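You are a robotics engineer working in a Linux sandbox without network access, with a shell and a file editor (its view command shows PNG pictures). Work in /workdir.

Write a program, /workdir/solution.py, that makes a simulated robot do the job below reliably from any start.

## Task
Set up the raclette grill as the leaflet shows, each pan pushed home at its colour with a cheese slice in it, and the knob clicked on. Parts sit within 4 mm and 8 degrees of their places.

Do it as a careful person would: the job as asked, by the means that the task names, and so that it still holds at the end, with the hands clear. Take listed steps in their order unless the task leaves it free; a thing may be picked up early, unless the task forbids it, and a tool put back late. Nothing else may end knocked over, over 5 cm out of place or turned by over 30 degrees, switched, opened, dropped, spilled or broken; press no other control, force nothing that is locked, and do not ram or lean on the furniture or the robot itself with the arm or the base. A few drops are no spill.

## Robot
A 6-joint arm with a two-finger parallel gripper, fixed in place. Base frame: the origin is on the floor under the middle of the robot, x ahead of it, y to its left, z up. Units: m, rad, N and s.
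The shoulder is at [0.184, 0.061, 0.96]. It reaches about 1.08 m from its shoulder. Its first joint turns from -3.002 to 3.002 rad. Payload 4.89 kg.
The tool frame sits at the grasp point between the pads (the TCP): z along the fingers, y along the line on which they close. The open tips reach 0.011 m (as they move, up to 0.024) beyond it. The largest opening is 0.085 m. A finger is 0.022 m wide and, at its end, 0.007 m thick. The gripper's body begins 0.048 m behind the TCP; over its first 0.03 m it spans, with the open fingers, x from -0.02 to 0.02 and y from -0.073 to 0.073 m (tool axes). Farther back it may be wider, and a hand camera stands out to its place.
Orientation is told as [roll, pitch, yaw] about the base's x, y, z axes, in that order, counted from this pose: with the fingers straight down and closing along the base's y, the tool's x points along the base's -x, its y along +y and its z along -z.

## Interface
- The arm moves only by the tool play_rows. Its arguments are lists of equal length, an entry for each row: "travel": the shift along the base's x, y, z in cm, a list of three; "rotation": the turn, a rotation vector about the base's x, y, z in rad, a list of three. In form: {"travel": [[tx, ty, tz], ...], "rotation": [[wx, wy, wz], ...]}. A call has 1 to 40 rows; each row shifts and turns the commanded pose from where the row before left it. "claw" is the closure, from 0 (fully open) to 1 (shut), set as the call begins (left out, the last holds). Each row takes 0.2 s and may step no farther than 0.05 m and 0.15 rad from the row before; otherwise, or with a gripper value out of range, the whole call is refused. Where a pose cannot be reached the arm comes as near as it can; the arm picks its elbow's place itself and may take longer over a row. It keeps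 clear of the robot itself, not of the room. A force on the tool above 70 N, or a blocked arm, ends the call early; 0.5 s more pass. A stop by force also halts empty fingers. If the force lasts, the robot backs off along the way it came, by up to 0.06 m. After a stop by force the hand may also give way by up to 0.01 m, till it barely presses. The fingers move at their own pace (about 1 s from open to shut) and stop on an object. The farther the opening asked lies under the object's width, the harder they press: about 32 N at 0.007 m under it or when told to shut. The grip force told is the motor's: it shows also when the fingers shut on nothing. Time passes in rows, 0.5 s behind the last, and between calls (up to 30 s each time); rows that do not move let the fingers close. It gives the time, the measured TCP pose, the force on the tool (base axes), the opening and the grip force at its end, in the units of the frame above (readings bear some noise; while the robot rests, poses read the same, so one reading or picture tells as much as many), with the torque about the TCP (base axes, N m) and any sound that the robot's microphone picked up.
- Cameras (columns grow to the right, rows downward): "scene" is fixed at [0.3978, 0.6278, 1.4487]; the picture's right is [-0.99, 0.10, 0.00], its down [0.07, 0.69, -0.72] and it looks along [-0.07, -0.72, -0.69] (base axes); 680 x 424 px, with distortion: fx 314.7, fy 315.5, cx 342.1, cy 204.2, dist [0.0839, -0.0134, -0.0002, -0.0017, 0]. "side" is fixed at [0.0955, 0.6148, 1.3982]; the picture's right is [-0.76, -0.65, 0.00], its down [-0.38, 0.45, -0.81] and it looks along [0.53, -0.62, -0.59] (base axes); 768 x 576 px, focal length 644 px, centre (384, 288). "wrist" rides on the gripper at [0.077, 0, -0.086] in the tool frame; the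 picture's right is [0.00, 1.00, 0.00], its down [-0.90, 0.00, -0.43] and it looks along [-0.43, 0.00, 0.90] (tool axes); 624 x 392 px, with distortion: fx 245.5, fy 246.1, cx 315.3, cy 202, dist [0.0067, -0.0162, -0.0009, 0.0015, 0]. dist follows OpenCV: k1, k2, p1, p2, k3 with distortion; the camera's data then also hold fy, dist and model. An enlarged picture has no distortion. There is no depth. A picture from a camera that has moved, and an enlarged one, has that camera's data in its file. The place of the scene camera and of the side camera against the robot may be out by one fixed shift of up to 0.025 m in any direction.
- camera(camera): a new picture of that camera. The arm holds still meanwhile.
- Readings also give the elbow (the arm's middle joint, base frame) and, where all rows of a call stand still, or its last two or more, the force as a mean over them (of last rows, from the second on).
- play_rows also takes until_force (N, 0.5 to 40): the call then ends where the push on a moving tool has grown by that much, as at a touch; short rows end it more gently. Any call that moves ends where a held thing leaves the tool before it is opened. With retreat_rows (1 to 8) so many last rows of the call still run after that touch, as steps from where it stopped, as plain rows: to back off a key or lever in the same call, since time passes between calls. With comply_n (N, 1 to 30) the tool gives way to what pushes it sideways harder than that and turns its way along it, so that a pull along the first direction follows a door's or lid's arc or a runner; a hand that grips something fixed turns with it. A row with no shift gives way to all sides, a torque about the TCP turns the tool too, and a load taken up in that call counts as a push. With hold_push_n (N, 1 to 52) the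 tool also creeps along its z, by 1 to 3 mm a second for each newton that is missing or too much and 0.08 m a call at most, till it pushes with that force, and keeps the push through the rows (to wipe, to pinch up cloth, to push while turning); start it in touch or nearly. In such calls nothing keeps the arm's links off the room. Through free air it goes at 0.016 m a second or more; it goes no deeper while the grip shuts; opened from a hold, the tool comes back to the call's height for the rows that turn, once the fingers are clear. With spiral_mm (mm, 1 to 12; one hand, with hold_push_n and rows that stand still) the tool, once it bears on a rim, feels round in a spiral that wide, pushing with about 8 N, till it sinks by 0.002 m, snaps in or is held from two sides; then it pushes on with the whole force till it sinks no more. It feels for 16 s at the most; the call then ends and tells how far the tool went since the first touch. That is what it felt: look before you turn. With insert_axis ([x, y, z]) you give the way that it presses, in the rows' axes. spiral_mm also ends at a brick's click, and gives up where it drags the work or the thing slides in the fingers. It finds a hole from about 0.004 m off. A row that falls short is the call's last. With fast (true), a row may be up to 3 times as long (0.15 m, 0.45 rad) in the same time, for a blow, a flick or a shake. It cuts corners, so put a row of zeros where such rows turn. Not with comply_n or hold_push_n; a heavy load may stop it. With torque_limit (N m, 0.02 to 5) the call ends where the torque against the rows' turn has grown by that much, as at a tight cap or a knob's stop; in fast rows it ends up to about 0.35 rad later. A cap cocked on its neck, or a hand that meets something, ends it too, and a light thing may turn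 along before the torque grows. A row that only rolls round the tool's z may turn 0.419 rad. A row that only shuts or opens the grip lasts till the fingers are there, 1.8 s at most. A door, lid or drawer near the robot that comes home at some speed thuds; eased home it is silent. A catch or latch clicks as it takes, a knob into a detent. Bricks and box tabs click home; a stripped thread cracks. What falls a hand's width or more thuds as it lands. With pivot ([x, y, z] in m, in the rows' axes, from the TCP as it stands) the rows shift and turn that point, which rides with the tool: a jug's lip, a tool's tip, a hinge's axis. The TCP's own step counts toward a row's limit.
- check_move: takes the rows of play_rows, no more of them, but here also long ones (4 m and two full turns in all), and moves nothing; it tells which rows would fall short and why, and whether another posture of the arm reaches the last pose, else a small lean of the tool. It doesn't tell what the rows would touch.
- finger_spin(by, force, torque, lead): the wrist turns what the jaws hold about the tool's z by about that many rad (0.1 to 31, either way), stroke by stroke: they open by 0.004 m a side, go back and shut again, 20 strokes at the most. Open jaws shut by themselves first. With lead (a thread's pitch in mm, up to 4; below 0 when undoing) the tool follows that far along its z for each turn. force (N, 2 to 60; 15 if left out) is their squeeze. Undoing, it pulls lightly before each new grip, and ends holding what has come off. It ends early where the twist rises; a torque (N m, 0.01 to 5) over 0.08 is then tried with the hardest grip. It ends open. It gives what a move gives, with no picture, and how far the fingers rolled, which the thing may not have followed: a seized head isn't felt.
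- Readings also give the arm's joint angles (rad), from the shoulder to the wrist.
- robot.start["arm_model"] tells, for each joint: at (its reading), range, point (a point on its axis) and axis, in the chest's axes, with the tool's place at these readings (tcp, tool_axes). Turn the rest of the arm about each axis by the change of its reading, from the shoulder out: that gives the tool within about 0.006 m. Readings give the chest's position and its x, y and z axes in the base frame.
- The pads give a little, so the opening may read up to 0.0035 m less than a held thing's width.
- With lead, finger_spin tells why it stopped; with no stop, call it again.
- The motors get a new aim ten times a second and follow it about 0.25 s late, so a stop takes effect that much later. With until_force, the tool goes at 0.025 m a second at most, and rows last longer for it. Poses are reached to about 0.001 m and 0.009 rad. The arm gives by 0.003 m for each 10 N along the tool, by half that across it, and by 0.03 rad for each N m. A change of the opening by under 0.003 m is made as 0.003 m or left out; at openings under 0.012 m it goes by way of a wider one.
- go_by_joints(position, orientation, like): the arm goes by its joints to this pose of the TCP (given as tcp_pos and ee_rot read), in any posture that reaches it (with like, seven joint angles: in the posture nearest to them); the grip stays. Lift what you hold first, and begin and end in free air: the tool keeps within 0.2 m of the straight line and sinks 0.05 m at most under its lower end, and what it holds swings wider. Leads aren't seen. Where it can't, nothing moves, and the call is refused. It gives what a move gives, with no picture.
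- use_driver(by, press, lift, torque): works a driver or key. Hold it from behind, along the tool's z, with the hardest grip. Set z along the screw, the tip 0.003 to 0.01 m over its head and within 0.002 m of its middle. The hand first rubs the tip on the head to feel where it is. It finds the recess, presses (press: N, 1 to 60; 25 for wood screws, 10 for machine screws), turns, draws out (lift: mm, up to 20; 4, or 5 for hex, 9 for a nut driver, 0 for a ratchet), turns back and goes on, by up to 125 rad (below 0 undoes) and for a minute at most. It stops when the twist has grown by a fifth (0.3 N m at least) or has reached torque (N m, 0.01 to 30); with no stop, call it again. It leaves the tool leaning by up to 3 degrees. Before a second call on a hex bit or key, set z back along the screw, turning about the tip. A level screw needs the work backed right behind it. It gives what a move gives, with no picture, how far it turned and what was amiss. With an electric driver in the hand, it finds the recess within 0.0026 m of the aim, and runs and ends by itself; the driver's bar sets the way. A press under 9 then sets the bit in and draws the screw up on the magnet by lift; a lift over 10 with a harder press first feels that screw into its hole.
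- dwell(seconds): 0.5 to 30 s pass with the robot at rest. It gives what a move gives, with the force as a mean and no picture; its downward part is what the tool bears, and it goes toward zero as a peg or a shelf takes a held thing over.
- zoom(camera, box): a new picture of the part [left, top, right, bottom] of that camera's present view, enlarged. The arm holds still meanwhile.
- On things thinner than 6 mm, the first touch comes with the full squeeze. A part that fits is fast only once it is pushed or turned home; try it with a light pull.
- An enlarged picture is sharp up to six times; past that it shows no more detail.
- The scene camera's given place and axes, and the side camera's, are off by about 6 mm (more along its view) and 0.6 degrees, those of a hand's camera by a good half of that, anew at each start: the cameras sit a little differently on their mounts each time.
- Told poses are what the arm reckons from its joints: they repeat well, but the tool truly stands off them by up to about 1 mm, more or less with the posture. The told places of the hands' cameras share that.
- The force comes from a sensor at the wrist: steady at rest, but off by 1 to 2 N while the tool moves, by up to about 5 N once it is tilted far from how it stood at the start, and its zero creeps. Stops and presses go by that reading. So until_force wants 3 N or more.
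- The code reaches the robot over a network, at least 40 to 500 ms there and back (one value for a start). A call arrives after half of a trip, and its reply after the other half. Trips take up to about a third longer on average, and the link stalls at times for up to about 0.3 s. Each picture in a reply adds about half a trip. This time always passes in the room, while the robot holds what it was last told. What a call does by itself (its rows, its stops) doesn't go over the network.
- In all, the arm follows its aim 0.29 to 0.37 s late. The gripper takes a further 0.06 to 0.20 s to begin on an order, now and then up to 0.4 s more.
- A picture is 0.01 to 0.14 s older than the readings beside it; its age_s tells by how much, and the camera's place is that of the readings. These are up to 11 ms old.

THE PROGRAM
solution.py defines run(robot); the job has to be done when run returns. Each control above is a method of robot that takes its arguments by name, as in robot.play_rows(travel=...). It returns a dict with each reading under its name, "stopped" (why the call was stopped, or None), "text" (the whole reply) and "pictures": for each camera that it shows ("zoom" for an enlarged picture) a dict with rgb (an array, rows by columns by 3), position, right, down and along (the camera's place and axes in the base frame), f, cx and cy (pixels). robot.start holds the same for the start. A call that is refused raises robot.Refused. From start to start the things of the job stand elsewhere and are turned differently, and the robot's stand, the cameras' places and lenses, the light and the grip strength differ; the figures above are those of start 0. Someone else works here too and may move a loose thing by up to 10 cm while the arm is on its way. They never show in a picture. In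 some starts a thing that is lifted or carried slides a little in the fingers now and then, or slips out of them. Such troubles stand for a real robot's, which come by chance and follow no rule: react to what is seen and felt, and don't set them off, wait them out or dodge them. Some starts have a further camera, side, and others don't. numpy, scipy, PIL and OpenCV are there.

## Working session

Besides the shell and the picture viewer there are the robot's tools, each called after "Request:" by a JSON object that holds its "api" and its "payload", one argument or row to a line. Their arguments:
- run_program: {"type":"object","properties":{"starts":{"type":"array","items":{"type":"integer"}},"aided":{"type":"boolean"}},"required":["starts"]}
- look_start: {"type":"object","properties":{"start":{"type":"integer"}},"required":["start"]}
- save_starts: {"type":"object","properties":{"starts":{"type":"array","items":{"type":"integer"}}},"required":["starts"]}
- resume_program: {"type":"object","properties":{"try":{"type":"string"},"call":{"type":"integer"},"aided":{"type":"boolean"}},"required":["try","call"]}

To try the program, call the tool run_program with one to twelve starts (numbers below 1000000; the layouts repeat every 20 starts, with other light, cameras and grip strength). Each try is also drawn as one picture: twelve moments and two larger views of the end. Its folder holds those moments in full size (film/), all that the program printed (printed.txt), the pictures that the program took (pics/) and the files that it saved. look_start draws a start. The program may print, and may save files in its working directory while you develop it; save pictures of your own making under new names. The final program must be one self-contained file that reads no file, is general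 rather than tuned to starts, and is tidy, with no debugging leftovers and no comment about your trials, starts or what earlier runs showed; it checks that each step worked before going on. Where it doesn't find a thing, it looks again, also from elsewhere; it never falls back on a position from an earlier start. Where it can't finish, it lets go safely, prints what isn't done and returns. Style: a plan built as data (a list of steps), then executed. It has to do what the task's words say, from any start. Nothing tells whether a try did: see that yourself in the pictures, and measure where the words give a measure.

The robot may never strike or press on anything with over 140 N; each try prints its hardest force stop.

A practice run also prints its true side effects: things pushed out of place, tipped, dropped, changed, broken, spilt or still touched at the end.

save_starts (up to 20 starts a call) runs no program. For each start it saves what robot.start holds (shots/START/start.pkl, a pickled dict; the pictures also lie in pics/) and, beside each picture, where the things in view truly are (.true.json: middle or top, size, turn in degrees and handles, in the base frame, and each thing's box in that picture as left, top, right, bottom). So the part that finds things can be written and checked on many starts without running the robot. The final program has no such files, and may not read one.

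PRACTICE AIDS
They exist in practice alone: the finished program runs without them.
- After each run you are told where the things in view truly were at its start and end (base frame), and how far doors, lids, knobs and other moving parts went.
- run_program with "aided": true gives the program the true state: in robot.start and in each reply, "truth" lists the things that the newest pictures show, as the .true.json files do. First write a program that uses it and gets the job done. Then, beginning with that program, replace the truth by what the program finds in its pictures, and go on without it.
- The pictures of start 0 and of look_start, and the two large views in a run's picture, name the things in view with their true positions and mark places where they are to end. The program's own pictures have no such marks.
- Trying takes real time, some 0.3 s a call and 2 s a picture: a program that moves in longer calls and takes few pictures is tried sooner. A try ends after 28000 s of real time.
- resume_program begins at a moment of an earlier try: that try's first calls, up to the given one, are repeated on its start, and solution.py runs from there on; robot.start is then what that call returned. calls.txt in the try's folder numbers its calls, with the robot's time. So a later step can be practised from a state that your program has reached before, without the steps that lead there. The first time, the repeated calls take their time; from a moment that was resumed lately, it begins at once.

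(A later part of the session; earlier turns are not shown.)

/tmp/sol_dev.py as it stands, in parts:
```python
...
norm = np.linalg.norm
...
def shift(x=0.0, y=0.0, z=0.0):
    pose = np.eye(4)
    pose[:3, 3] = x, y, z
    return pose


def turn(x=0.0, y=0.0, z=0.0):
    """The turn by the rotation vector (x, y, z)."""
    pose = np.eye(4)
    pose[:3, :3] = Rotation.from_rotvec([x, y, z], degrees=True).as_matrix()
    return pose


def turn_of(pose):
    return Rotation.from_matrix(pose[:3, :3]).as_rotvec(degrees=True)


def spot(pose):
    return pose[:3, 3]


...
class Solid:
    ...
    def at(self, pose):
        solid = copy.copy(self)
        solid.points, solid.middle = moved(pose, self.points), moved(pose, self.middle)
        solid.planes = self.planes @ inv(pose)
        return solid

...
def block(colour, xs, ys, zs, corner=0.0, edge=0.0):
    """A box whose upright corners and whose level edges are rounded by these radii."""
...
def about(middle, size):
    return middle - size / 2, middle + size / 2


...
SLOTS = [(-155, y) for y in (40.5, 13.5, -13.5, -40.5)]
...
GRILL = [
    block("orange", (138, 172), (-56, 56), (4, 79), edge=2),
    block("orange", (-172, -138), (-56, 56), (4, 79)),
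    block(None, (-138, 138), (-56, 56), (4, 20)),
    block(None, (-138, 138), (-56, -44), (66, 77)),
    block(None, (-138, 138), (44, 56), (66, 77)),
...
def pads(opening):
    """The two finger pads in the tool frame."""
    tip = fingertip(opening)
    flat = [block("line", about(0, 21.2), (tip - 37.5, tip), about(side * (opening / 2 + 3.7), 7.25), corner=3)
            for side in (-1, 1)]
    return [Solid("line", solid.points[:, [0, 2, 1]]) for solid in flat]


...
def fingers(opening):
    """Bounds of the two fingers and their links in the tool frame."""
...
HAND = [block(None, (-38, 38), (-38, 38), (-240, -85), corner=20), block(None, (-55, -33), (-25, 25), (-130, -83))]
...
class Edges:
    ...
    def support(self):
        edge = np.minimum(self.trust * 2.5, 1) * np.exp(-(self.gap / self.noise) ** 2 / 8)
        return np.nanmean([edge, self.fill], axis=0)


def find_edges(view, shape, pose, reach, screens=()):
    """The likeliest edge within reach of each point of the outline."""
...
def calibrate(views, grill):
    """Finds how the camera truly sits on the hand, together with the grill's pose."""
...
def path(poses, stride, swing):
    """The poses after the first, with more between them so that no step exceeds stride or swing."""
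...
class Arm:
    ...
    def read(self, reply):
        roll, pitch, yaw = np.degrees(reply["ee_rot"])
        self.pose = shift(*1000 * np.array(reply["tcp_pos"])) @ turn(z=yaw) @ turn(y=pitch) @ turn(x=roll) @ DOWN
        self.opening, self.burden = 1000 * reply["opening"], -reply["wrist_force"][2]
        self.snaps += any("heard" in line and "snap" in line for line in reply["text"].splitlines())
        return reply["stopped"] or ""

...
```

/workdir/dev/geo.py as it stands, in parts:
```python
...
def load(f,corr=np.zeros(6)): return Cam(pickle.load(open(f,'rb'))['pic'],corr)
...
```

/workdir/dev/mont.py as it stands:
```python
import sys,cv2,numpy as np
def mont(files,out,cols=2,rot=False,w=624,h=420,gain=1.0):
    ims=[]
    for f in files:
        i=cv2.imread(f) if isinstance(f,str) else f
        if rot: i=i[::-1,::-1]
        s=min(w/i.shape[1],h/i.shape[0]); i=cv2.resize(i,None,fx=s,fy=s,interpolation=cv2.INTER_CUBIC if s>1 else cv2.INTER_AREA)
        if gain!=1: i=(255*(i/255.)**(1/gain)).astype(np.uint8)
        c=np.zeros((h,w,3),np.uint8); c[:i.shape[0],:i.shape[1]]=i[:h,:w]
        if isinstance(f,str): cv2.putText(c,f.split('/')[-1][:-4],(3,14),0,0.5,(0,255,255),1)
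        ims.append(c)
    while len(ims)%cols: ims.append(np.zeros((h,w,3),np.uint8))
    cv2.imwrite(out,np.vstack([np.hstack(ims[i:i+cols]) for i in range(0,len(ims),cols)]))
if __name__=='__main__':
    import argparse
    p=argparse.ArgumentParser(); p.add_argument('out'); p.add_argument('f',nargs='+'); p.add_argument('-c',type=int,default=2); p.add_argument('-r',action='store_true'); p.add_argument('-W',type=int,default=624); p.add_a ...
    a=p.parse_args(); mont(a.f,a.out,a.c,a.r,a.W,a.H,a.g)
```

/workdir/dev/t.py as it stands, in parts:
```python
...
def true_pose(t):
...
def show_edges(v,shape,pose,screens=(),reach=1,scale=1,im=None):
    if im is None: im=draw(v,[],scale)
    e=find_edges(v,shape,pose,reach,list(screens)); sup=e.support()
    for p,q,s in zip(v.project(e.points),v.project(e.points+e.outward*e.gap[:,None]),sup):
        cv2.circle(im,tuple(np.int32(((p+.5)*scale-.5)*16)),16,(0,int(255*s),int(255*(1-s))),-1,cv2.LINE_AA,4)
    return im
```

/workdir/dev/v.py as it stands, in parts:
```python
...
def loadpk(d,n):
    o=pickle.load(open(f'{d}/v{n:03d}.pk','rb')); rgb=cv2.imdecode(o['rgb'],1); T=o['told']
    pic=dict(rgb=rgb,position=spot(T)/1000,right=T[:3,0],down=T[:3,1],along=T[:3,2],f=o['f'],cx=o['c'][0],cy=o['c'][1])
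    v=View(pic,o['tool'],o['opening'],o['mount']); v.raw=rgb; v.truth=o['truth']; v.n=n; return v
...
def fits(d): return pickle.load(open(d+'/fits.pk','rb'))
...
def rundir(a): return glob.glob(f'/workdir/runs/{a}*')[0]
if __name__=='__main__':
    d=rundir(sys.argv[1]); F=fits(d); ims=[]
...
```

View /workdir/v/a.png

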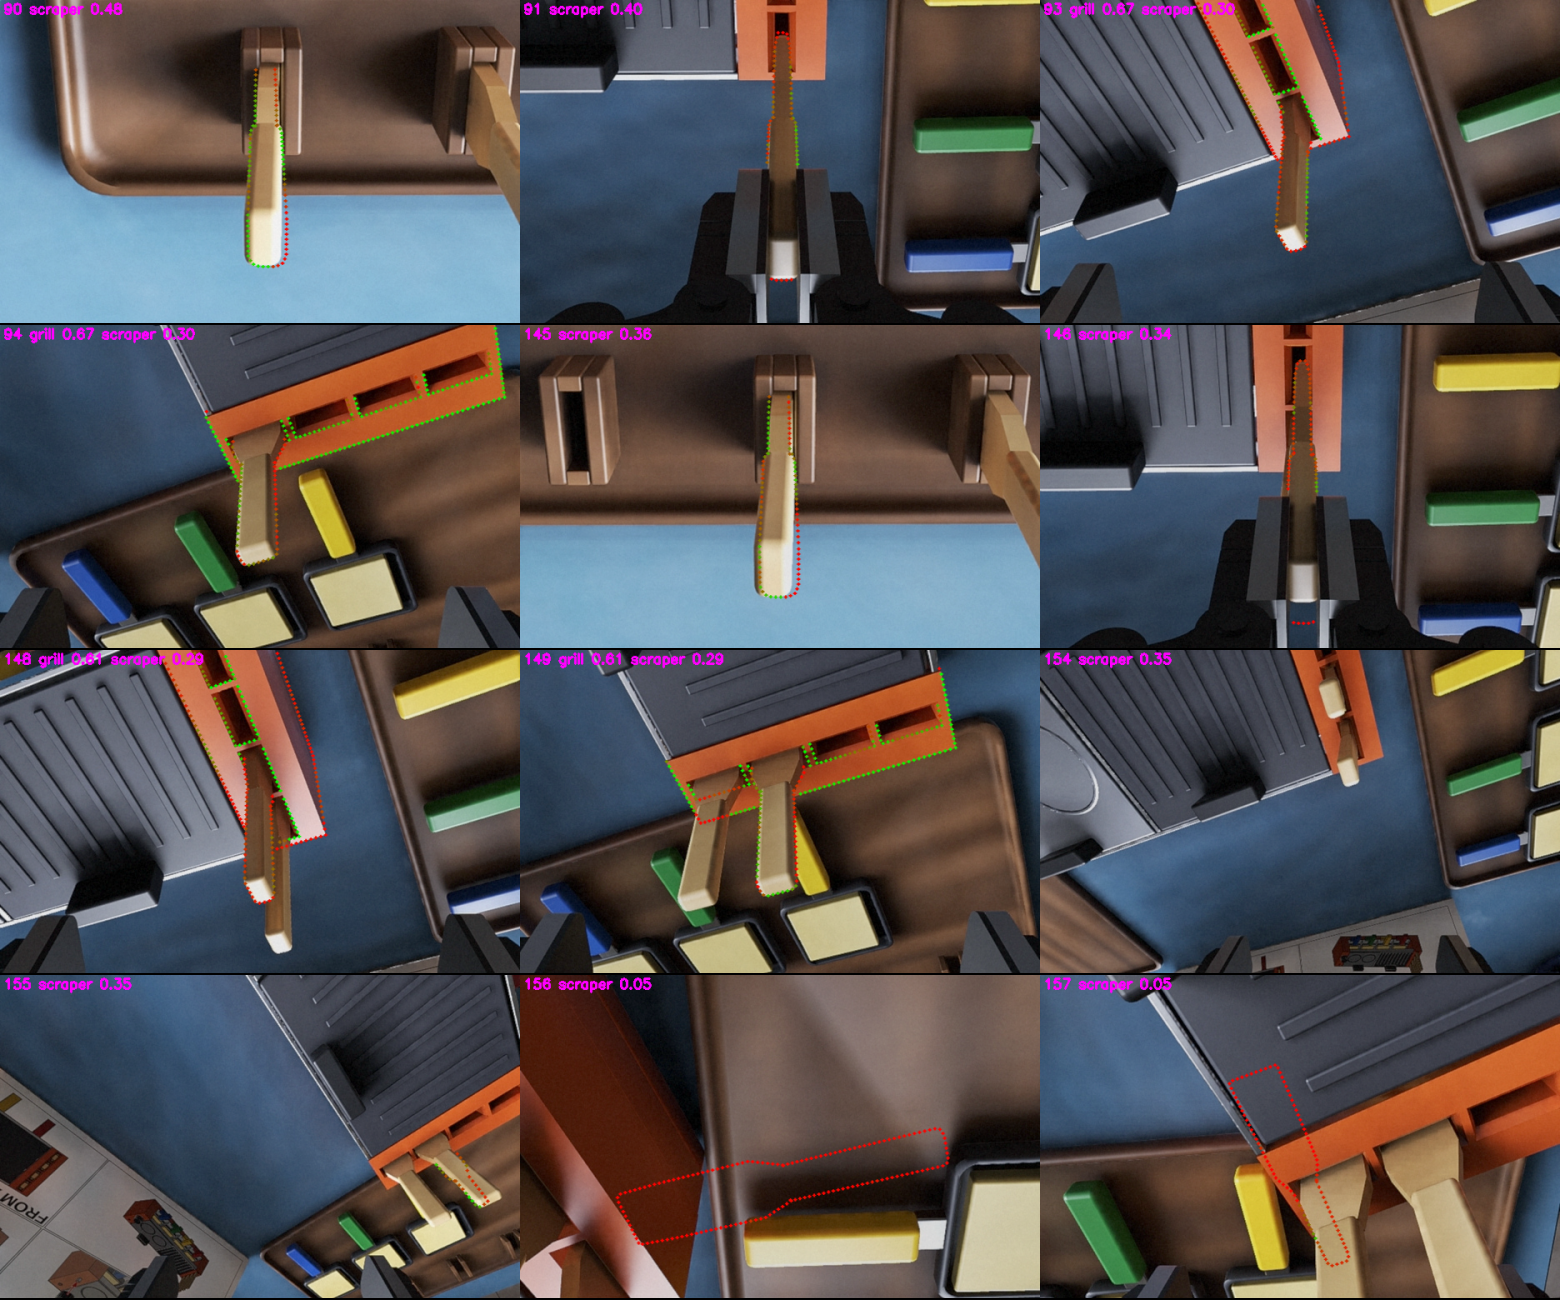

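```bash
cd /workdir; grep -v '^$' runs/018_start1/printed.txt | cut -c1-170 | sed -n '18,200p' | grep -v "UNDONE\|no way to grip the cheese\|try [3-6]\|candidates" | head -75
```

```text
[60s] lay a slice in the blue pan try 1
    choose 0 pick [381. 447. 805.  -0.   0. -30.] put [635. 357. 792.  -1.   0.  35.] 16
    fit fetch slice v[10] sup 0.52->0.65#1 d [-5.7 -0.8 -0. ] [ 0.  -0.  -0.4] err [-6.7 -0.5  4.3] yaw -0.7 tilt 90.0/90
    choose 0 pick [376. 447. 805.  -1.   0. -30.] put [635. 357. 792.  -1.   0.  35.] 16
    fit fetch slice v[11] sup 0.72 d [ 0.3  0.1 -0. ] [-0.  -0.  -0.3] err [-6.4 -0.4  4.3] yaw -1.0 tilt 90.0/90
    weight 0.1 op 47.5 g 1.1
      ! 124s stopped stopped in row 14: the held thing left the tool; the commanded pose is now the measured one [606.1 366.5 886.9]
    fit holds slice v[12] sup 0.11->0.80#10 d [-5.3 -0.   2.4] [  0.  -26.1   0. ] err [-1.5  0.3 11.7] yaw -0.2 tilt 58.5/55
    fit holds slice v[13] sup 0.61->0.79#1 d [-1.9  0.   0.5] [-0.  -3.6  0. ] err [-0.6  0.3 11.5] yaw -0.2 tilt 54.6/51
    fit put blue v[14] sup 0.84 d [1.  0.6 0. ] [0.  0.  0.2] err [-0.9 -2.3  4.4] yaw -1.2 tilt 0.0/0
      ! 144s out of reach, approached as far as the arm can: row 5 (row 5: joint 3 at its end (1 is at the shoulder); short by 0.005 m and 0.017 rad)
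To lay a slice in the blue pan: the arm fell short.
    FAIL holds slice v[15] sup 0.12(max 0.16) d [0. 0. 0.] [ 0. -0. -0.] err [-11.6  -1.4  28.6] yaw -3.4 tilt 26.1/10
[152s] lay a slice in the blue pan try 2
    fit study slice v[16, 17] sup 0.13->0.52#19 d [  9.9   1.2 -26.1] [-1.5 10.6  3. ] err [-1.7 -0.2  2.5] yaw -0.3 tilt 15.5/10
    choose 0 pick [647. 359. 779.   1.  -2.  44.] put [636. 358. 792.  -1.   0.  35.] 16
    fit fetch slice v[18] sup 0.60->0.66#2 d [ 3.6 -1.4  0. ] [-0.  -0.  -0.4] err [ 1.9 -1.6  2.5] yaw -0.6 tilt 15.5/10
    choose 0 pick [650. 357. 779.   1.  -2.  44.] put [636. 358. 792.  -1.   0.  35.] 16
    fit fetch slice v[19] sup 0.65 d [-0.1 -0.1  0. ] [-0. -0. -0.] err [ 1.8 -1.7  2.5] yaw -0.6 tilt 15.5/10
      ! 193s stopped stopped in row 1: the held thing left the tool; the commanded pose is now the measured one [651.  357.9 780.7]
    weight 0.2 op 48.8 g 0.0
    fit holds slice v[20] sup 0.29->0.58#3 d [-6.4 -0.   4.2] [ -0. -17.   0.] err [-0.9  4.5 43.7] yaw 0.8 tilt 42.1/0
    fit put blue v[21] sup 0.30->0.83#4 d [-4.  -7.3  0. ] [-0.  -0.  -1.7] err [ 0.1 -0.6  4.4] yaw -0.9 tilt 0.0/0
    fit study blue v[22, 23] sup 0.40->0.53#1 d [ 0.7 -2.7 -0. ] [-0.   0.  -0.2] err [ 0.8 -3.3  4.4] yaw -1.0 tilt 0.0/0
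    fit study slice v[22, 23] sup 0.20->0.88#1 d [ 3.4  4.8 -4.6] [0.5 0.2 0.1] err [ 1.1 -1.3 -0.2] yaw -1.0 tilt 0.5/0
[244s] push the blue pan home try 1
    fit study grill v[24, 25] sup 0.50->0.59#13 d [-0.6  0.8  1.2] [-1.1 -1.5 -0. ] err [-2.5  2.3  5.7] yaw -0.2 tilt 1.9/0
To push the blue pan home: there is no way to grip the blue pan.
[264s] push the blue pan home try 2
    fit study grill v[26, 27] sup 0.57 d [-0.  -0.1 -0. ] [-0.  0.  0.] err [-2.6  2.1  5.7] yaw -0.2 tilt 1.9/0
To push the blue pan home: there is no way to grip the blue pan.
    fit study grill v[28, 29] sup 0.59 d [ 0.1 -0.1 -0. ] [-0. -0.  0.] err [-2.5  2.   5.7] yaw -0.2 tilt 1.9/0
To push the blue pan home: there is no way to grip the blue pan.
    fit study grill v[30, 31] sup 0.58 d [ 0.1  0.1 -0. ] [-0. -0.  0.] err [-2.4  2.1  5.7] yaw -0.2 tilt 1.9/0
To push the blue pan home: there is no way to grip the blue pan.
    fit study grill v[32, 33] sup 0.58 d [ 0.1 -0.1 -0. ] [-0.  0.  0.] err [-2.3  2.1  5.7] yaw -0.2 tilt 1.9/0
To push the blue pan home: there is no way to grip the blue pan.
    fit study grill v[34, 35] sup 0.58 d [-0.1 -0.1 -0. ] [-0.  0. -0.] err [-2.4  2.   5.6] yaw -0.2 tilt 1.9/0
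To push the blue pan home: there is no way to grip the blue pan.
[367s] lay a slice in the green pan try 1
    choose 0 pick [452. 447. 805.  -0.   0. -30.] put [556. 358. 792.  -1.   0.  35.] 16
    fit fetch slice v[36] sup 0.51->0.65#1 d [-6. -1. -0.] [ 0.  -0.  -0.4] err [-6.7 -0.8  4.3] yaw -0.7 tilt 90.0/90
    choose 0 pick [446. 446. 805.  -1.   0. -30.] put [556. 358. 792.  -1.   0.  35.] 16
    fit fetch slice v[37] sup 0.64->0.70#4 d [ 0.4  0.8 -0. ] [ 0.  -0.  -0.2] err [-6.4 -0.1  4.3] yaw -0.9 tilt 90.0/90
    weight 0.4 op 46.9 g 1.1
    fit holds slice v[38] sup 0.46->0.76#1 d [-2.8 -0.   3.1] [  0. -10.   0.] err [-0.5 -0.   6.8] yaw -0.4 tilt 34.9/34
    fit put green v[39] sup 0.68 d [ 0.5 -0.1  0. ] [-0.   0.   0.1] err [ 0.3 -2.1  4.3] yaw -1.1 tilt 0.0/0
    fit study green v[40, 41] sup 0.52 d [ 0.9 -1.2 -0. ] [-0.  -0.   0.2] err [ 1.1 -3.3  4.3] yaw -0.9 tilt 0.0/0
    fit study slice v[40, 41] sup 0.23->0.68#1 d [-2.3  1.5 -2.5] [-2.6  0.   0.4] err [ 1.4 -0.5  1.8] yaw -0.5 tilt 2.6/0
[432s] lay a slice in the green pan try 2
[445s] push the green pan home try 1
    fit study grill v[42, 43] sup 0.56 d [ 0.1  0.  -0. ] [-0. -0.  0.] err [-2.4  2.   5.6] yaw -0.2 tilt 1.9/0
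    choose 0 pick [537. 273. 779.  89.  -0.  14.] put [382.   9. 793.   2.  -1.  13.] 16
    fit fetch green v[44] sup 0.70->0.82#1 d [1.7 2.7 0. ] [ 0.  -0.   0.3] err [ 2.9 -0.6  4.3] yaw -0.6 tilt 0.0/0
    choose 0 pick [539. 275. 779.  89.  -0.  14.] put [382.   9. 793.   2.  -1.  13.] 16
    fit fetch green v[45] sup 0.83 d [ 0.1 -0.   0. ] [0.  0.  0.1] err [ 2.9 -0.7  4.3] yaw -0.4 tilt 0.0/0
    weight 1.6 op 16.1 g 31.4
    fit put grill v[46] sup 0.80 d [0. 0. 0.] [ 0. -0.  0.] err [-2.4  2.   5.6] yaw -0.2 tilt 1.9/0
    move 1/4N free short [-0.3 -0.2  0.6] F [-0.7, 0.2, -3.1] op 16.1 g 31.9
    fit study grill v[47, 48] sup 0.68 d [ 0.3 -0.   0. ] [-0.  -0.   0.1] err [-2.1  2.   5.6] yaw -0.2 tilt 1.9/0
    fit study green v[47, 48] sup 0.18->0.62#1 d [ 0.5 -0.4 -4.8] [ 0.6 -1.1 -0.9] err [-1.  -0.4  0.6] yaw -0.1 tilt 2.6/0
    fit study slice v[47, 48] sup 0.83 d [-1.1 -0.5  0.8] [ 0.6 -0.  -0.7] err [ 1.7 -1.   0.4] yaw -0.4 tilt 0.0/0
[537s] push the green pan home try 2
    fit study grill v[49, 50] sup 0.59 d [-0.3  0.  -0. ] [-0.  0.  0.] err [-2.4  2.   5.6] yaw -0.1 tilt 1.9/0
To push the green pan home: there is no way to grip the green pan.
    fit study grill v[51, 52] sup 0.57 d [-0.   0.1 -0. ] [-0.  0. -0.] err [-2.4  2.1  5.6] yaw -0.2 tilt 1.9/0
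To push the green pan home: there is no way to grip the green pan.
    fit study grill v[53, 54] sup 0.54 d [ 0.1 -0.4 -0. ] [-0.  0.  0.] err [-2.4  1.6  5.6] yaw -0.2 tilt 1.9/0
To push the green pan home: there is no way to grip the green pan.
    fit study grill v[55, 56] sup 0.55 d [-0.   0.4 -0. ] [-0.  -0.  -0.1] err [-2.4  2.   5.6] yaw -0.2 tilt 1.9/0
To push the green pan home: there is no way to grip the green pan.
    fit study grill v[57, 58] sup 0.58 d [-0.   0.1 -0. ] [-0.  0.  0.] err [-2.4  2.   5.6] yaw -0.2 tilt 1.9/0
To push the green pan home: there is no way to grip the green pan.
[642s] lay a slice in the yellow pan try 1
    choose 0 pick [524. 447. 805.  -0.   0. -30.] put [478. 359. 792.  -1.  -0.  35.] 16
```

```bash
cd /workdir; for n in 1 4 7 8 9 11; do grep -v '^$' runs/018_start$n/printed.txt | cut -c1-130 | head -2; done; cd dev; python v.py 018_start1 1 2 3 4 12 13
```

```text
    fit survey grill v[2, 3, 4] sup 0.66 d [ 0.  0. -0.] [-0. -0. -0.] err [-1.9  1.5  4.5] yaw -0.2 tilt 0.0/0
[60s] mount [-0.2 -4.3 -2.4] [-0.9  0.8  0.4] grill [466.1  45.5 744.5] -88.2 trays [(array([504., 366., 744.]), np.float64(-0.2))
    fit survey grill v[2, 3, 4] sup 0.84 d [-0. -0.  0.] [ 0.  0. -0.] err [-0.4  1.3 -0.1] yaw 0.2 tilt 0.0/0
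[47s] mount [-1.2 -1.2  0.4] [-0.1  0.1  0.1] grill [616.6  48.3 739.9] -84.8 trays [(array([649., 363., 740.]), np.float64(0.1)),
    fit survey grill v[2, 3, 4] sup 0.70 d [-0. -0. -0.] [ 0. -0. -0.] err [ 0.2 -0.3  0.3] yaw 0.2 tilt 0.0/0
[58s] mount [-1.4  1.4 -3.5] [-0.4 -0.2 -0. ] grill [553.2 189.7 740.3] -89.8 trays [(array([547., 496., 740.]), np.float64(0.7)),
    fit survey grill v[2, 3, 4] sup 0.63 d [-0.  0.  0.] [ 0.  0. -0.] err [-0.7 -0.  -0.8] yaw 0.1 tilt 0.0/0
[50s] mount [0.1 2.3 1.9] [-0.2 -0.1 -0.1] grill [550.3 196.  739.2] -83.9 trays [(array([596., 509., 739.]), np.float64(-0.2)), (
    fit survey grill v[2, 3, 4] sup 0.70 d [0. 0. 0.] [0. 0. 0.] err [-0.3 -0.2 -0.5] yaw -0.0 tilt 0.0/0
[53s] mount [ 0.1  0.8 -7.1] [0.3 0.2 0.2] grill [502.7  39.8 739.5] -90.0 trays [(array([498., 361., 739.]), np.float64(0.0)), (a
    fit survey grill v[2, 3, 4] sup 0.55 d [-0. -0.  0.] [-0. -0. -0.] err [ 0.   0.6 -0.4] yaw 0.0 tilt 0.0/0
[51s] mount [-1.6 -0.9 -0.8] [-0.3  0.1  0.1] grill [653.   90.6 739.6] -90.0 trays [(array([640., 412., 739.]), np.float64(-3.0))
```

View /workdir/v/a.png

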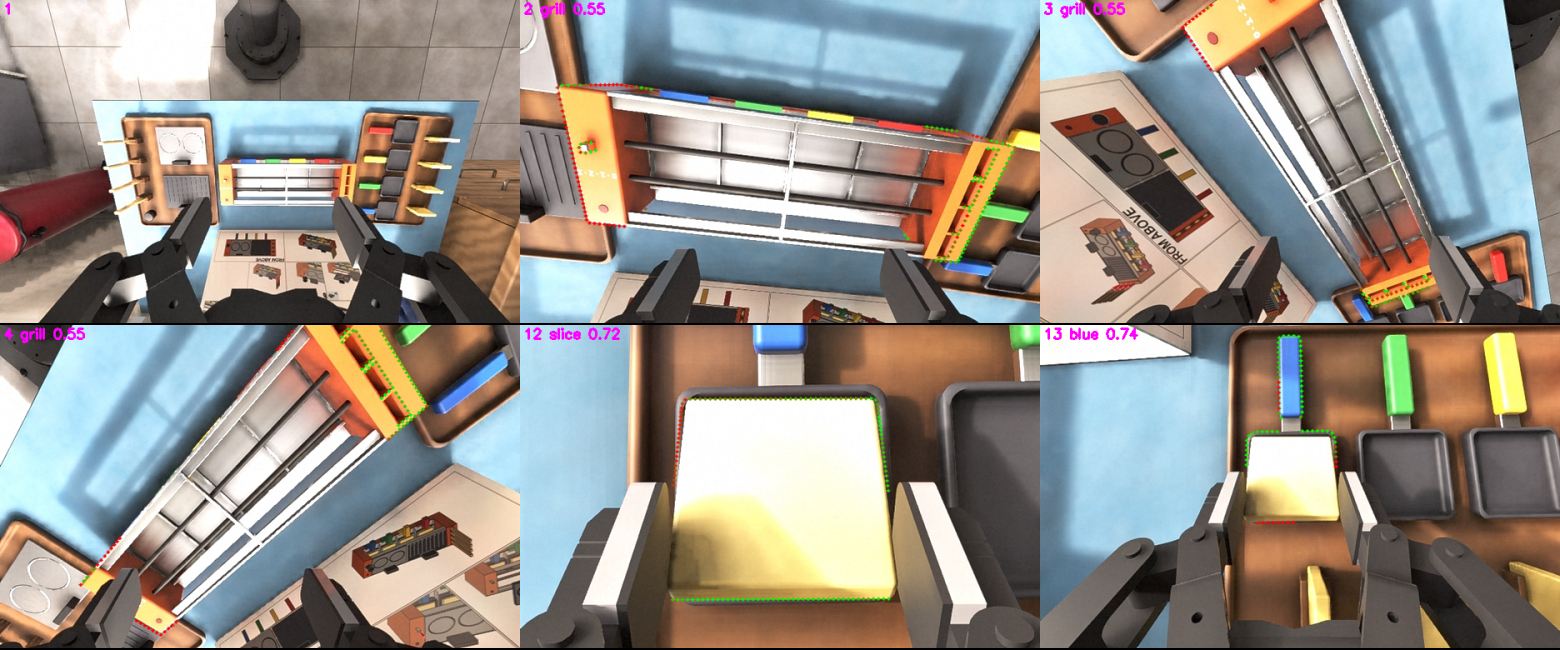

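```bash
cd /workdir/dev; sed -i "s|^def rundir(a): .*|def rundir(a): return f'/workdir/runs/{a}'|" v.py; python v.py 018_start1 2 3 4
```

```text
(no output)
```

View /workdir/v/a.png

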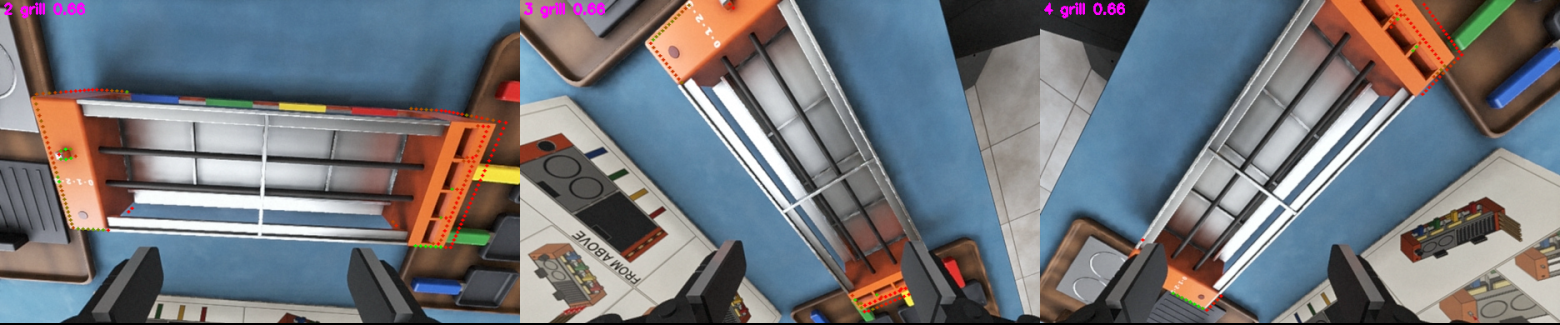

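```bash
cd /workdir/dev; cat > lab.py <<'E'
"""labelled pixels from runs with truth"""
from v import *
import re,os
def things(v): return [true_pose(t) for t in (v.truth or []) if 'tray' not in t['name']]
def upright(t): return t['tilt']<4 or 'slice' in t['name'] and t['tilt']>87
def trays(d):
    s=open(d+'/printed.txt').read(); l=[x for x in s.splitlines() if 'trays' in x][0].split('trays')[1]
    n=[float(x) for x in re.findall(r'-?\d+\.\d*',l.replace('float64',''))]
    return [shift(n[i],n[i+1],740)@turn(z=n[i+3]) for i in range(0,len(n),4)]
def labels(v,TR,step=5):
    W,H=v.size; px=np.stack(np.meshgrid(np.arange(4,W-4,step),np.arange(4,H-4,step)),-1).reshape(-1,2)
    C=v.camera; eye=spot(C); rays=np.c_[(px-v.centre)/v.focal,np.ones(len(px))]@C[:3,:3].T; rays/=norm(rays,axis=1)[:,None]
    def hit(s,m):
        st=s.planes[:,:3]@eye+s.planes[:,3]-m; r=rays@s.planes[:,:3].T; c=-st/np.where(r==0,1e-9,r)
        a=np.where(r<0,c,0).max(1); b=np.where(r>=0,c,1e9).min(1); return np.where(a<b,a,np.inf)
    S=[]; free=[]
    for t in (v.truth or []):
        if 'tray' in t['name']: continue
        k,sh,P=true_pose(t)
        if not upright(t): S.append((None,block(None,(-60,60),(-60,60),(-60,60)).at(shift(*1000*np.array(t['centre']))))); continue
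        for s in sh:
            if s.colour=='line': continue
            nm=None if s.colour is None else k if k in('slice','scraper','knob') or (k in('ribbed','pancake') and s.colour=='grey') else 'bowl' if s.colour=='grey' else s.colour
            S.append((nm,s.at(P)))
        if k=='grill': free.append(P); S+= [(None,block(None,about(x,14),about(y,27),(70,79.3)).at(P)) for x,y in SLOTS]
    S+=[(None,s.at(v.tool)) for s in HAND+fingers(round(v.opening))]
    for T in TR: S.append(('tray',block(None,about(0,320),about(0,236),(0,7.5)).at(T)))
    if TR:
        M=shift(*np.mean([spot(T) for T in TR],0)); S.append(('table',block(None,(-165,170),(-190,190),(-5,0)).at(M)))
    big=np.array([hit(s,1.5) for _,s in S]); small=np.array([hit(s,-1.3) for _,s in S]); first=big.argmin(0); ok=np.isfinite(small[first,np.arange(len(px))])
    out={}
    for i,(nm,_) in enumerate(S):
        m=ok&(first==i)
        if nm and m.any(): out.setdefault(nm,[]).append(v.rgb[px[m,1],px[m,0]])
    return {k:np.vstack(x) for k,x in out.items()}
if __name__=='__main__':
    D=pickle.load(open('/tmp/lab.pk','rb')) if os.path.exists('/tmp/lab.pk') else {}
    rng=np.random.default_rng(0)
    for r in sys.argv[1:]:
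        d=rundir(r); TR=trays(d); F=fits(d); use=sorted({n for f in F if f['who'] in('fetch','study','put','holds') for n in f['v'] if n<125}|{6,7,8,9}); A={}
        for n in use:
            try: v=loadpk(d,n)
            except Exception: continue
            for k,x in labels(v,TR).items(): A.setdefault(k,[]).append(x[rng.permutation(len(x))[:120]])
        D[r]={k:np.vstack(x) for k,x in A.items()}; print(r,{k:len(x) for k,x in D[r].items()})
    pickle.dump(D,open('/tmp/lab.pk','wb'))
E
time python lab.py 017_start0 017_start6 018_start4 018_start7 018_start8 018_start9 018_start11 2>&1 | cut -c1-250 | tail -8
cat > /tmp/pl.py <<'E'
import pickle,numpy as np,cv2,sys
from mont import mont
D=pickle.load(open('/tmp/lab.pk','rb')); col=dict(tray=(40,70,120),scraper=(0,200,0),slice=(200,200,0),orange=(0,128,255),red=(0,0,255),yellow=(200,0,200),table=(255,100,0),ribbed=(0,0,0),pancake=(120,120,120),bowl=(0,0,0),knob=(0,0,0))
ims=[]
for r,A in D.items():
    im=np.full((330,400,3),255,np.uint8)
    for k,c in col.items():
        if k in A:
            x=A[k][np.random.permutation(len(A[k]))[:1200]]; R,G,B=np.log(x+12).T
            for a,b in zip(R-G,G-B): cv2.circle(im,(int(110+a*200),int(250-b*200)),0,c,-1)
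    cv2.line(im,(110,0),(110,330),(180,180,180)); cv2.line(im,(0,250),(400,250),(180,180,180)); cv2.putText(im,r,(200,320),0,.6,(0,0,0),1); ims.append(im)
mont(ims,'/workdir/v/a.png',4,w=400,h=330)
E
PYTHONPATH=$PYTHONPATH:/workdir/dev python /tmp/pl.py
```

```text
017_start0 {'orange': 3928, 'red': 2794, 'bowl': 6555, 'yellow': 3356, 'green': 2490, 'blue': 1778, 'slice': 1100, 'tray': 6700, 'table': 6956, 'ribbed': 2520, 'black': 2144, 'pancake': 1080, 'scraper': 502, 'knob': 230}
017_start6 {'orange': 1807, 'red': 2194, 'bowl': 5525, 'yellow': 2990, 'green': 1960, 'blue': 1773, 'slice': 1974, 'tray': 7206, 'table': 4440, 'ribbed': 240, 'black': 155, 'pancake': 250, 'scraper': 226, 'knob': 41}
018_start4 {'orange': 5435, 'red': 2006, 'bowl': 5137, 'yellow': 2377, 'green': 2413, 'blue': 2190, 'slice': 1614, 'tray': 8586, 'table': 5898, 'ribbed': 3154, 'black': 2689, 'pancake': 1718, 'scraper': 2940, 'knob': 883}
018_start7 {'orange': 5734, 'red': 2023, 'bowl': 4689, 'yellow': 2306, 'green': 2083, 'blue': 2069, 'slice': 992, 'tray': 7752, 'table': 6592, 'ribbed': 3905, 'black': 3003, 'pancake': 1642, 'scraper': 2512, 'knob': 504}
018_start8 {'orange': 4572, 'red': 1843, 'bowl': 6174, 'yellow': 2538, 'green': 2552, 'blue': 2341, 'slice': 1364, 'tray': 6246, 'table': 4893, 'ribbed': 851, 'black': 880, 'pancake': 1866, 'scraper': 253, 'knob': 39}
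018_start9 {'orange': 7435, 'red': 1190, 'bowl': 3015, 'yellow': 2466, 'green': 2170, 'blue': 1639, 'slice': 1002, 'tray': 9132, 'table': 7541, 'ribbed': 4697, 'black': 1803, 'pancake': 2281, 'scraper': 778, 'knob': 645}
018_start11 {'orange': 5669, 'red': 2002, 'bowl': 4546, 'yellow': 2239, 'green': 2392, 'blue': 2413, 'slice': 1102, 'tray': 8425, 'table': 6768, 'ribbed': 3788, 'black': 3135, 'pancake': 2320, 'scraper': 2480, 'knob': 524}
real	5m53.420s
user	11m36.458s
sys	0m1.405s
```

View /workdir/v/a.png

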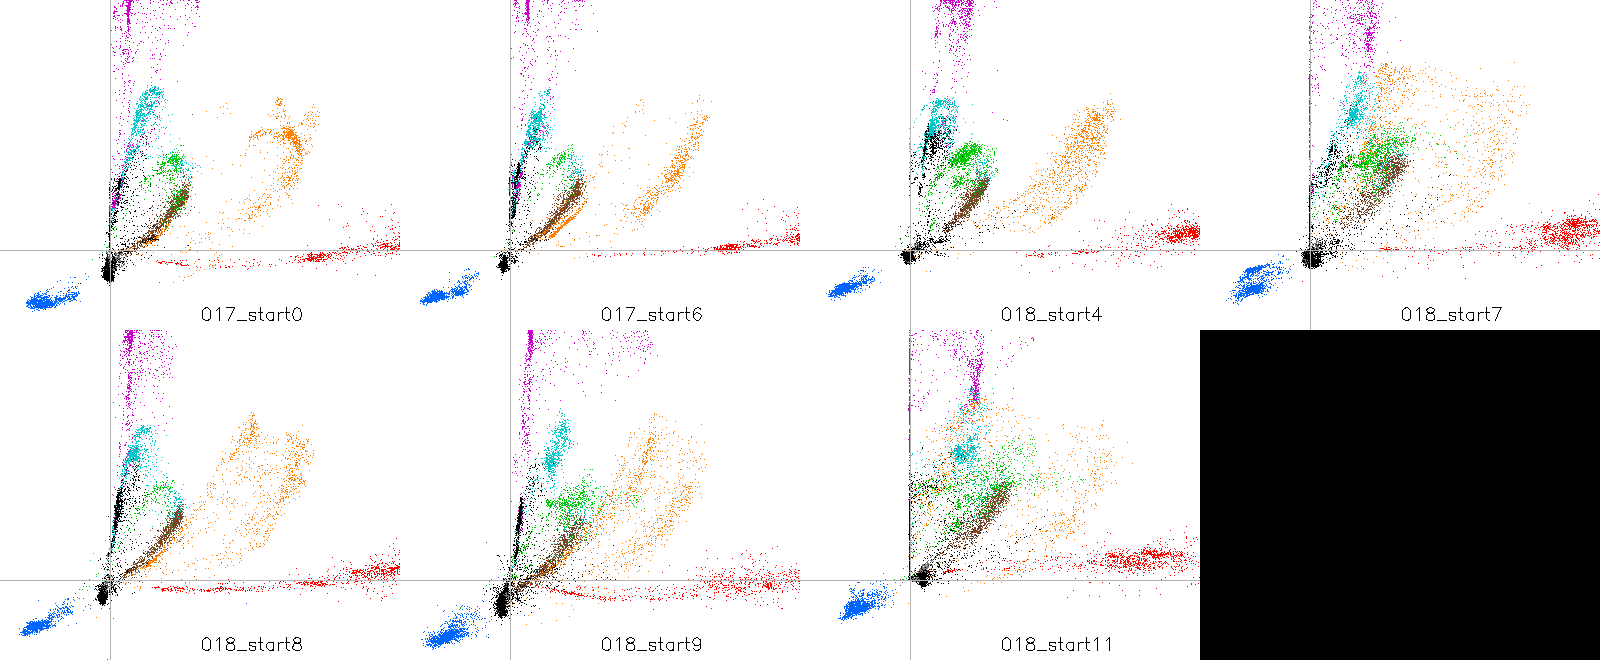

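```bash
cd /workdir; export OMP_NUM_THREADS=1; f(){ grep -v '^$' runs/018_start$1/printed.txt | cut -c1-165; }; echo 8; f 8 | sed -n '18,200p' | grep -v "UNDONE\|no way to grip the cheese\|try [3-6]" | grep -n "slice\|FAIL\|To \|candid" | head -32; echo 7; f 7 | grep -A15 "ribbed plate on try 1"; echo 11;  f 11 | grep -A14 "pancake plate on try 1"; echo 4; f 4 | grep -A8 "knob on try 1"
```

```text
8
1:[50s] lay a slice in the blue pan try 1
3:    fit fetch slice v[10] sup 0.92 d [-0.4  0.2 -0. ] [-0.  -0.   0.1] err [ 0.1 -0.7 -0.7] yaw -0.1 tilt 90.0/90
5:    fit holds slice v[11] sup 0.74->0.83#4 d [-3.   0.   4.4] [-0.   5.7  0. ] err [ 0.3 -0.8 -5.8] yaw 0.4 tilt 19.2/25
8:    fit study slice v[13, 14] sup 0.32->0.75#1 d [ 0.3 -3.4  0.2] [-0.6 -0.4 -0. ] err [-0.1  0.1 -0.6] yaw -0.4 tilt 0.7/0
19:    fit study slice v[19, 20] sup 0.78 d [-0.4  0.   0.3] [ 0.3 -0.1 -0.1] err [-0.2  0.2 -0.1] yaw 0.0 tilt 0.9/0
21:[208s] lay a slice in the blue pan try 2
22:[219s] lay a slice in the green pan try 1
24:    fit fetch slice v[21] sup 0.93 d [-0.5  0.4 -0. ] [-0. -0.  0.] err [ 0.1 -0.5 -0.8] yaw -0.2 tilt 90.0/90
26:    fit holds slice v[22] sup 0.78->0.89#4 d [-3.5  0.   5. ] [ 0.   7.4 -0. ] err [-0.6 -0.3 -5.9] yaw -0.6 tilt 17.7/25
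29:    fit study slice v[24, 25] sup 0.49->0.93#1 d [ 2.6 -1.1  0.4] [-0.6 -0.3  0.8] err [-0.8 -0.8 -0.5] yaw -0.5 tilt 0.7/0
40:    fit study slice v[30, 31] sup 0.80 d [-0.4 -0.6  0.2] [ 0.3 -0.2 -0.1] err [-0.3 -0.7 -0. ] yaw -0.4 tilt 0.7/0
42:[338s] lay a slice in the yellow pan try 1
44:    fit fetch slice v[32] sup 0.92 d [-0.5  0.6 -0. ] [-0. -0. -0.] err [ 0.1 -0.7 -0.8] yaw -0.2 tilt 90.0/90
46:    fit holds slice v[33] sup 0.76->0.88#4 d [-2.7  0.   4.5] [-0.   6.6  0. ] err [-0.1 -0.7 -5.8] yaw 0.6 tilt 18.5/25
49:    fit study slice v[35, 36] sup 0.89 d [1.1 0.9 0.6] [-0.  -0.2 -1.4] err [-0.5 -0.7 -0.3] yaw 0.3 tilt 0.2/0
60:    FAIL study yellow v[41, 42] sup 0.31(max 0.40) d [0. 0. 0.] [-0.  0.  0.] err [-2.1 -0.6 -0.8] yaw -0.1 tilt 0.0/0
61:    candidates yellow pan v[43, 44] [(0.19, [492.0, 234.0, 739.0], 0), (0.17, [524.0, 206.0, 818.0], 0), (0.15, [529.0, 199.0, 818.0], 0)] truth [([0.513, 0.227, 0.7
62:    candidates yellow pan v[45, 46] [(0.14, [517.0, 220.0, 818.0], 0), (0.12, [423.0, 219.0, 739.0], 0), (0.11, [424.0, 224.0, 739.0], 0)] truth [([0.513, 0.227, 0.7
63:    candidates yellow pan v[47, 48] [(0.16, [489.0, 207.0, 818.0], 0), (0.13, [491.0, 213.0, 818.0], 0), (0.11, [501.0, 163.0, 818.0], 0)] truth [([0.513, 0.227, 0.7
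64:    candidates yellow pan v[49, 50] [] truth [([0.513, 0.227, 0.769], -84.0, 0)]
65:    candidates yellow pan v[51, 52] [] truth [([0.513, 0.227, 0.769], -84.0, 0)]
66:    candidates yellow pan v[53, 54] [] truth [([0.513, 0.227, 0.769], -84.0, 0)]
67:    candidates yellow pan v[55, 56] [] truth [([0.513, 0.227, 0.769], -84.0, 0)]
68:    candidates yellow pan v[57, 58] [] truth [([0.513, 0.227, 0.769], -84.0, 0)]
69:    candidates yellow pan v[59, 60] [] truth [([0.513, 0.227, 0.769], -84.0, 0)]
70:    candidates yellow pan v[61, 62] [] truth [([0.513, 0.227, 0.769], -84.0, 0)]
71:    candidates yellow pan v[63, 64] [] truth [([0.513, 0.227, 0.769], -84.0, 0)]
72:    candidates yellow pan v[65, 66] [] truth [([0.513, 0.227, 0.769], -84.0, 0)]
73:    candidates yellow pan v[67, 68] [] truth [([0.513, 0.227, 0.769], -84.0, 0)]
74:To push the yellow pan home: the yellow pan is not to be seen.
75:[618s] lay a slice in the yellow pan try 2
76:    candidates yellow pan v[69, 70] [] truth [([0.513, 0.227, 0.769], -84.0, 0)]
7
[669s] set the ribbed plate on try 1
    choose 0 pick [ 638. -110.  782.  -87.    0.    0.] put [598. 259. 850. -90.   0.  -0.] 16
    fit fetch ribbed v[54] sup 0.68 d [0.2 0.1 0.1] [-0.   0.  -0.2] err [ 0.6 -0.5  0.6] yaw 0.6 tilt 0.0/0
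    weight 3.2 op 12.0 g 23.1
    fit put grill v[55] sup 0.90 d [ 0.4 -0.4  0. ] [0. 0. 0.] err [ 0.7 -0.   0.2] yaw 0.1 tilt 0.0/0
    move 1.5/3N TOUCH short [0.3 0.1 2.1] F [0.3, 0.3, -0.5] op 12.0 g 22.3
    move 2/12N free short [ 0.4 -0.4 -0.2] F [0.1, -2.7, -0.5] op 12.0 g 22.9
    move 2/12N free short [-0.3 -0.3  0.1] F [1.3, -3.6, -0.9] op 12.0 g 22.4
    move 2/12N free short [-1.5  0.  -0.5] F [-5.4, -3.9, 0.6] op 12.0 g 22.8
    move 2/12N free short [-0.2  0.4 -0.4] F [-4.9, -2.7, -1.4] op 12.0 g 23.1
    fit study grill v[56, 57] sup 0.84 d [-0.3 -0.1 -0. ] [-0.  -0.   0.1] err [ 0.4 -0.2  0.2] yaw 0.2 tilt 0.0/0
    fit study ribbed v[56, 57] sup 0.51->0.61#1 d [2.  1.9 0.6] [-0.8 -2.  -0.1] err [ 1.1 -0.3  0.8] yaw 0.1 tilt 2.2/0
    UNDONE [-1.7  2.5  0.6] [ 2.  -0.8 -0.1]
[742s] set the ribbed plate on try 2
    choose 0 pick [599. 261. 852. -90.   2.  -1.] put [598. 259. 850. -90.   0.  -0.] 16
    fit fetch ribbed v[58] sup 0.54 d [ 0.4 -0.3  0. ] [ 0.  -0.   0.2] err [ 1.6 -0.6  0.8] yaw 0.3 tilt 2.2/0
11
[673s] set the pancake plate on try 1
    choose 0 pick [ 606. -200.  781.  -90.   -0.   -0.] put [698.  21. 849. -90.   0.   0.] 16
    fit fetch pancake v[59] sup 0.78 d [-0.5 -0.2 -0. ] [0.  0.  0.2] err [-0.4  0.  -0.4] yaw -0.1 tilt 0.0/0
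    weight 3.4 op 12.0 g 39.7
    fit put grill v[60] sup 0.80 d [0. 0. 0.] [ 0. -0. -0.] err [-0.2  0.1 -0.4] yaw -0.0 tilt 0.0/0
    move 1.5/3N TOUCH short [-0.8  0.5  2.2] F [-0.9, -0.1, -1.0] op 12.0 g 39.7
    move 2/12N free short [0.5 0.5 0. ] F [-0.7, 0.4, -1.7] op 12.0 g 40.0
    move 2/12N free short [ 0.2 -0.1 -0.4] F [0.3, -0.4, -2.0] op 12.0 g 39.8
    move 2/12N free short [-0.8  0.3  0.2] F [-1.4, -0.8, -2.4] op 12.0 g 39.5
    move 2/12N free short [ 0.  -0.9  0.3] F [-0.9, -0.5, -1.8] op 12.0 g 39.7
    fit study grill v[61, 62] sup 0.45 d [0.1 0.2 0. ] [-0. -0. -0.] err [-0.1  0.3 -0.4] yaw -0.1 tilt 0.0/0
    fit study pancake v[61, 62] sup 0.47->0.52#1 d [ 2.1 -2.3  0.5] [ 0.5 -1.9  0.3] err [0.9 0.1 0. ] yaw 0.2 tilt 2.0/0
    UNDONE [2.1 2.6 0.5] [1.9 0.5 0.3]
[734s] set the pancake plate on try 2
    choose 0 pick [699.  19. 851. -90.   2.   0.] put [698.  21. 849. -90.   0.   0.] 16
4
[714s] click the knob on try 1
    choose 0 pick [ 773. -375.  779.   -1.   -0.   -0.] put [ 616. -108.  852.    5.    0.   -0.] 16
    fit fetch knob v[71] sup 0.56 d [ 0.2 -0.1  0. ] [0. 0. 0.] err [ 0.3  0.1 -0.1] yaw -1.8 tilt 0.0/0
To click the knob on: the fingers missed the knob.
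    UNDONE [280.2 132.6 -72.9] [-0. -0. -6.]
[734s] click the knob on try 2
    FAIL study knob v[72, 73] sup 0.00(max 0.00) d [0. 0. 0.] [-0.  0.  0.] err [ 21.3 -61.9  -0.1] yaw -11.8 tilt 0.0/0
[780s] mount [-1.2 -1.2  0.4] [-0.1  0.1  0.1] grill [616.7  47.9 739.9] -84.8 trays [(array([648., 363., 740.]), np.float64(0.1)), (array([ 646., -289.,  740.]), np
  stock scraper [0, 0.67] [ 543. -384.  802.] 91 err [-0.6  0.1 -0.1] yaw 0.4 tilt 0.0/1
```

```bash
cd /workdir/dev; export OMP_NUM_THREADS=1; cat > /tmp/c1.py <<'E'
from v import *
for r in ['018_start1','018_start11','018_start9']:
    d=rundir(r); V=[loadpk(d,n) for n in (2,3,4)]; G=[true_pose(t)[2] for t in V[0].truth if 'grill' in t['name']][0]
    for dx in (0,4,-4):
        for v in V: v.mount=np.eye(4)
        m,g=calibrate(V,shift(dx,dx)@G); sup=np.concatenate([find_edges(v,GRILL,g,1,[v.hand]).support() for v in V]); ps=np.concatenate([find_edges(v,pads(v.opening),v.tool,1,[]).support() for v in V])
        print(r,dx,spot(m),turn_of(m),spot(g)-spot(G),sup.mean().round(2),len(sup),ps.mean().round(2),len(ps))
    if r=='018_start1':
        ims=[]
        for v in V:
            im=show_edges(v,GRILL,g,[v.hand]); ims.append(show_edges(v,pads(v.opening),v.tool,[],im=im))
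        mont(ims,'/workdir/v/a.png',3,w=624,h=392)
E
PYTHONPATH=$PYTHONPATH:/workdir/dev python /tmp/c1.py
```

```text
018_start1 0 [-0.19 -4.31 -2.43] [-0.86  0.76  0.35] [-1.96  1.48  4.48] 0.67 283 0.68 219
018_start1 4 [-0.26 -4.31 -2.45] [-0.84  0.79  0.36] [-1.99  1.69  4.37] 0.67 286 0.68 219
018_start1 -4 [-0.19 -4.32 -2.43] [-0.86  0.76  0.35] [-1.96  1.47  4.48] 0.66 283 0.68 219
018_start11 0 [-1.54 -0.87 -0.85] [-0.34  0.14  0.07] [ 0.03  0.55 -0.41] 0.56 303 0.87 226
018_start11 4 [-1.54 -0.86 -0.86] [-0.34  0.14  0.08] [ 0.03  0.56 -0.4 ] 0.56 303 0.87 226
018_start11 -4 [-1.53 -0.87 -0.86] [-0.34  0.14  0.08] [-0.01  0.54 -0.39] 0.56 303 0.87 226
018_start9 0 [-0.77  2.08 -4.41] [0.69 0.23 0.23] [ 0.11 -0.65 -2.98] 0.69 280 0.53 235
018_start9 4 [-1.4   1.68 -3.1 ] [0.28 0.3  0.25] [1.57 4.94 3.7 ] 0.41 286 0.64 237
018_start9 -4 [ 0.19  0.64 -6.23] [0.35 0.15 0.11] [-0.48 -0.34 -1.38] 0.71 280 0.77 232
```

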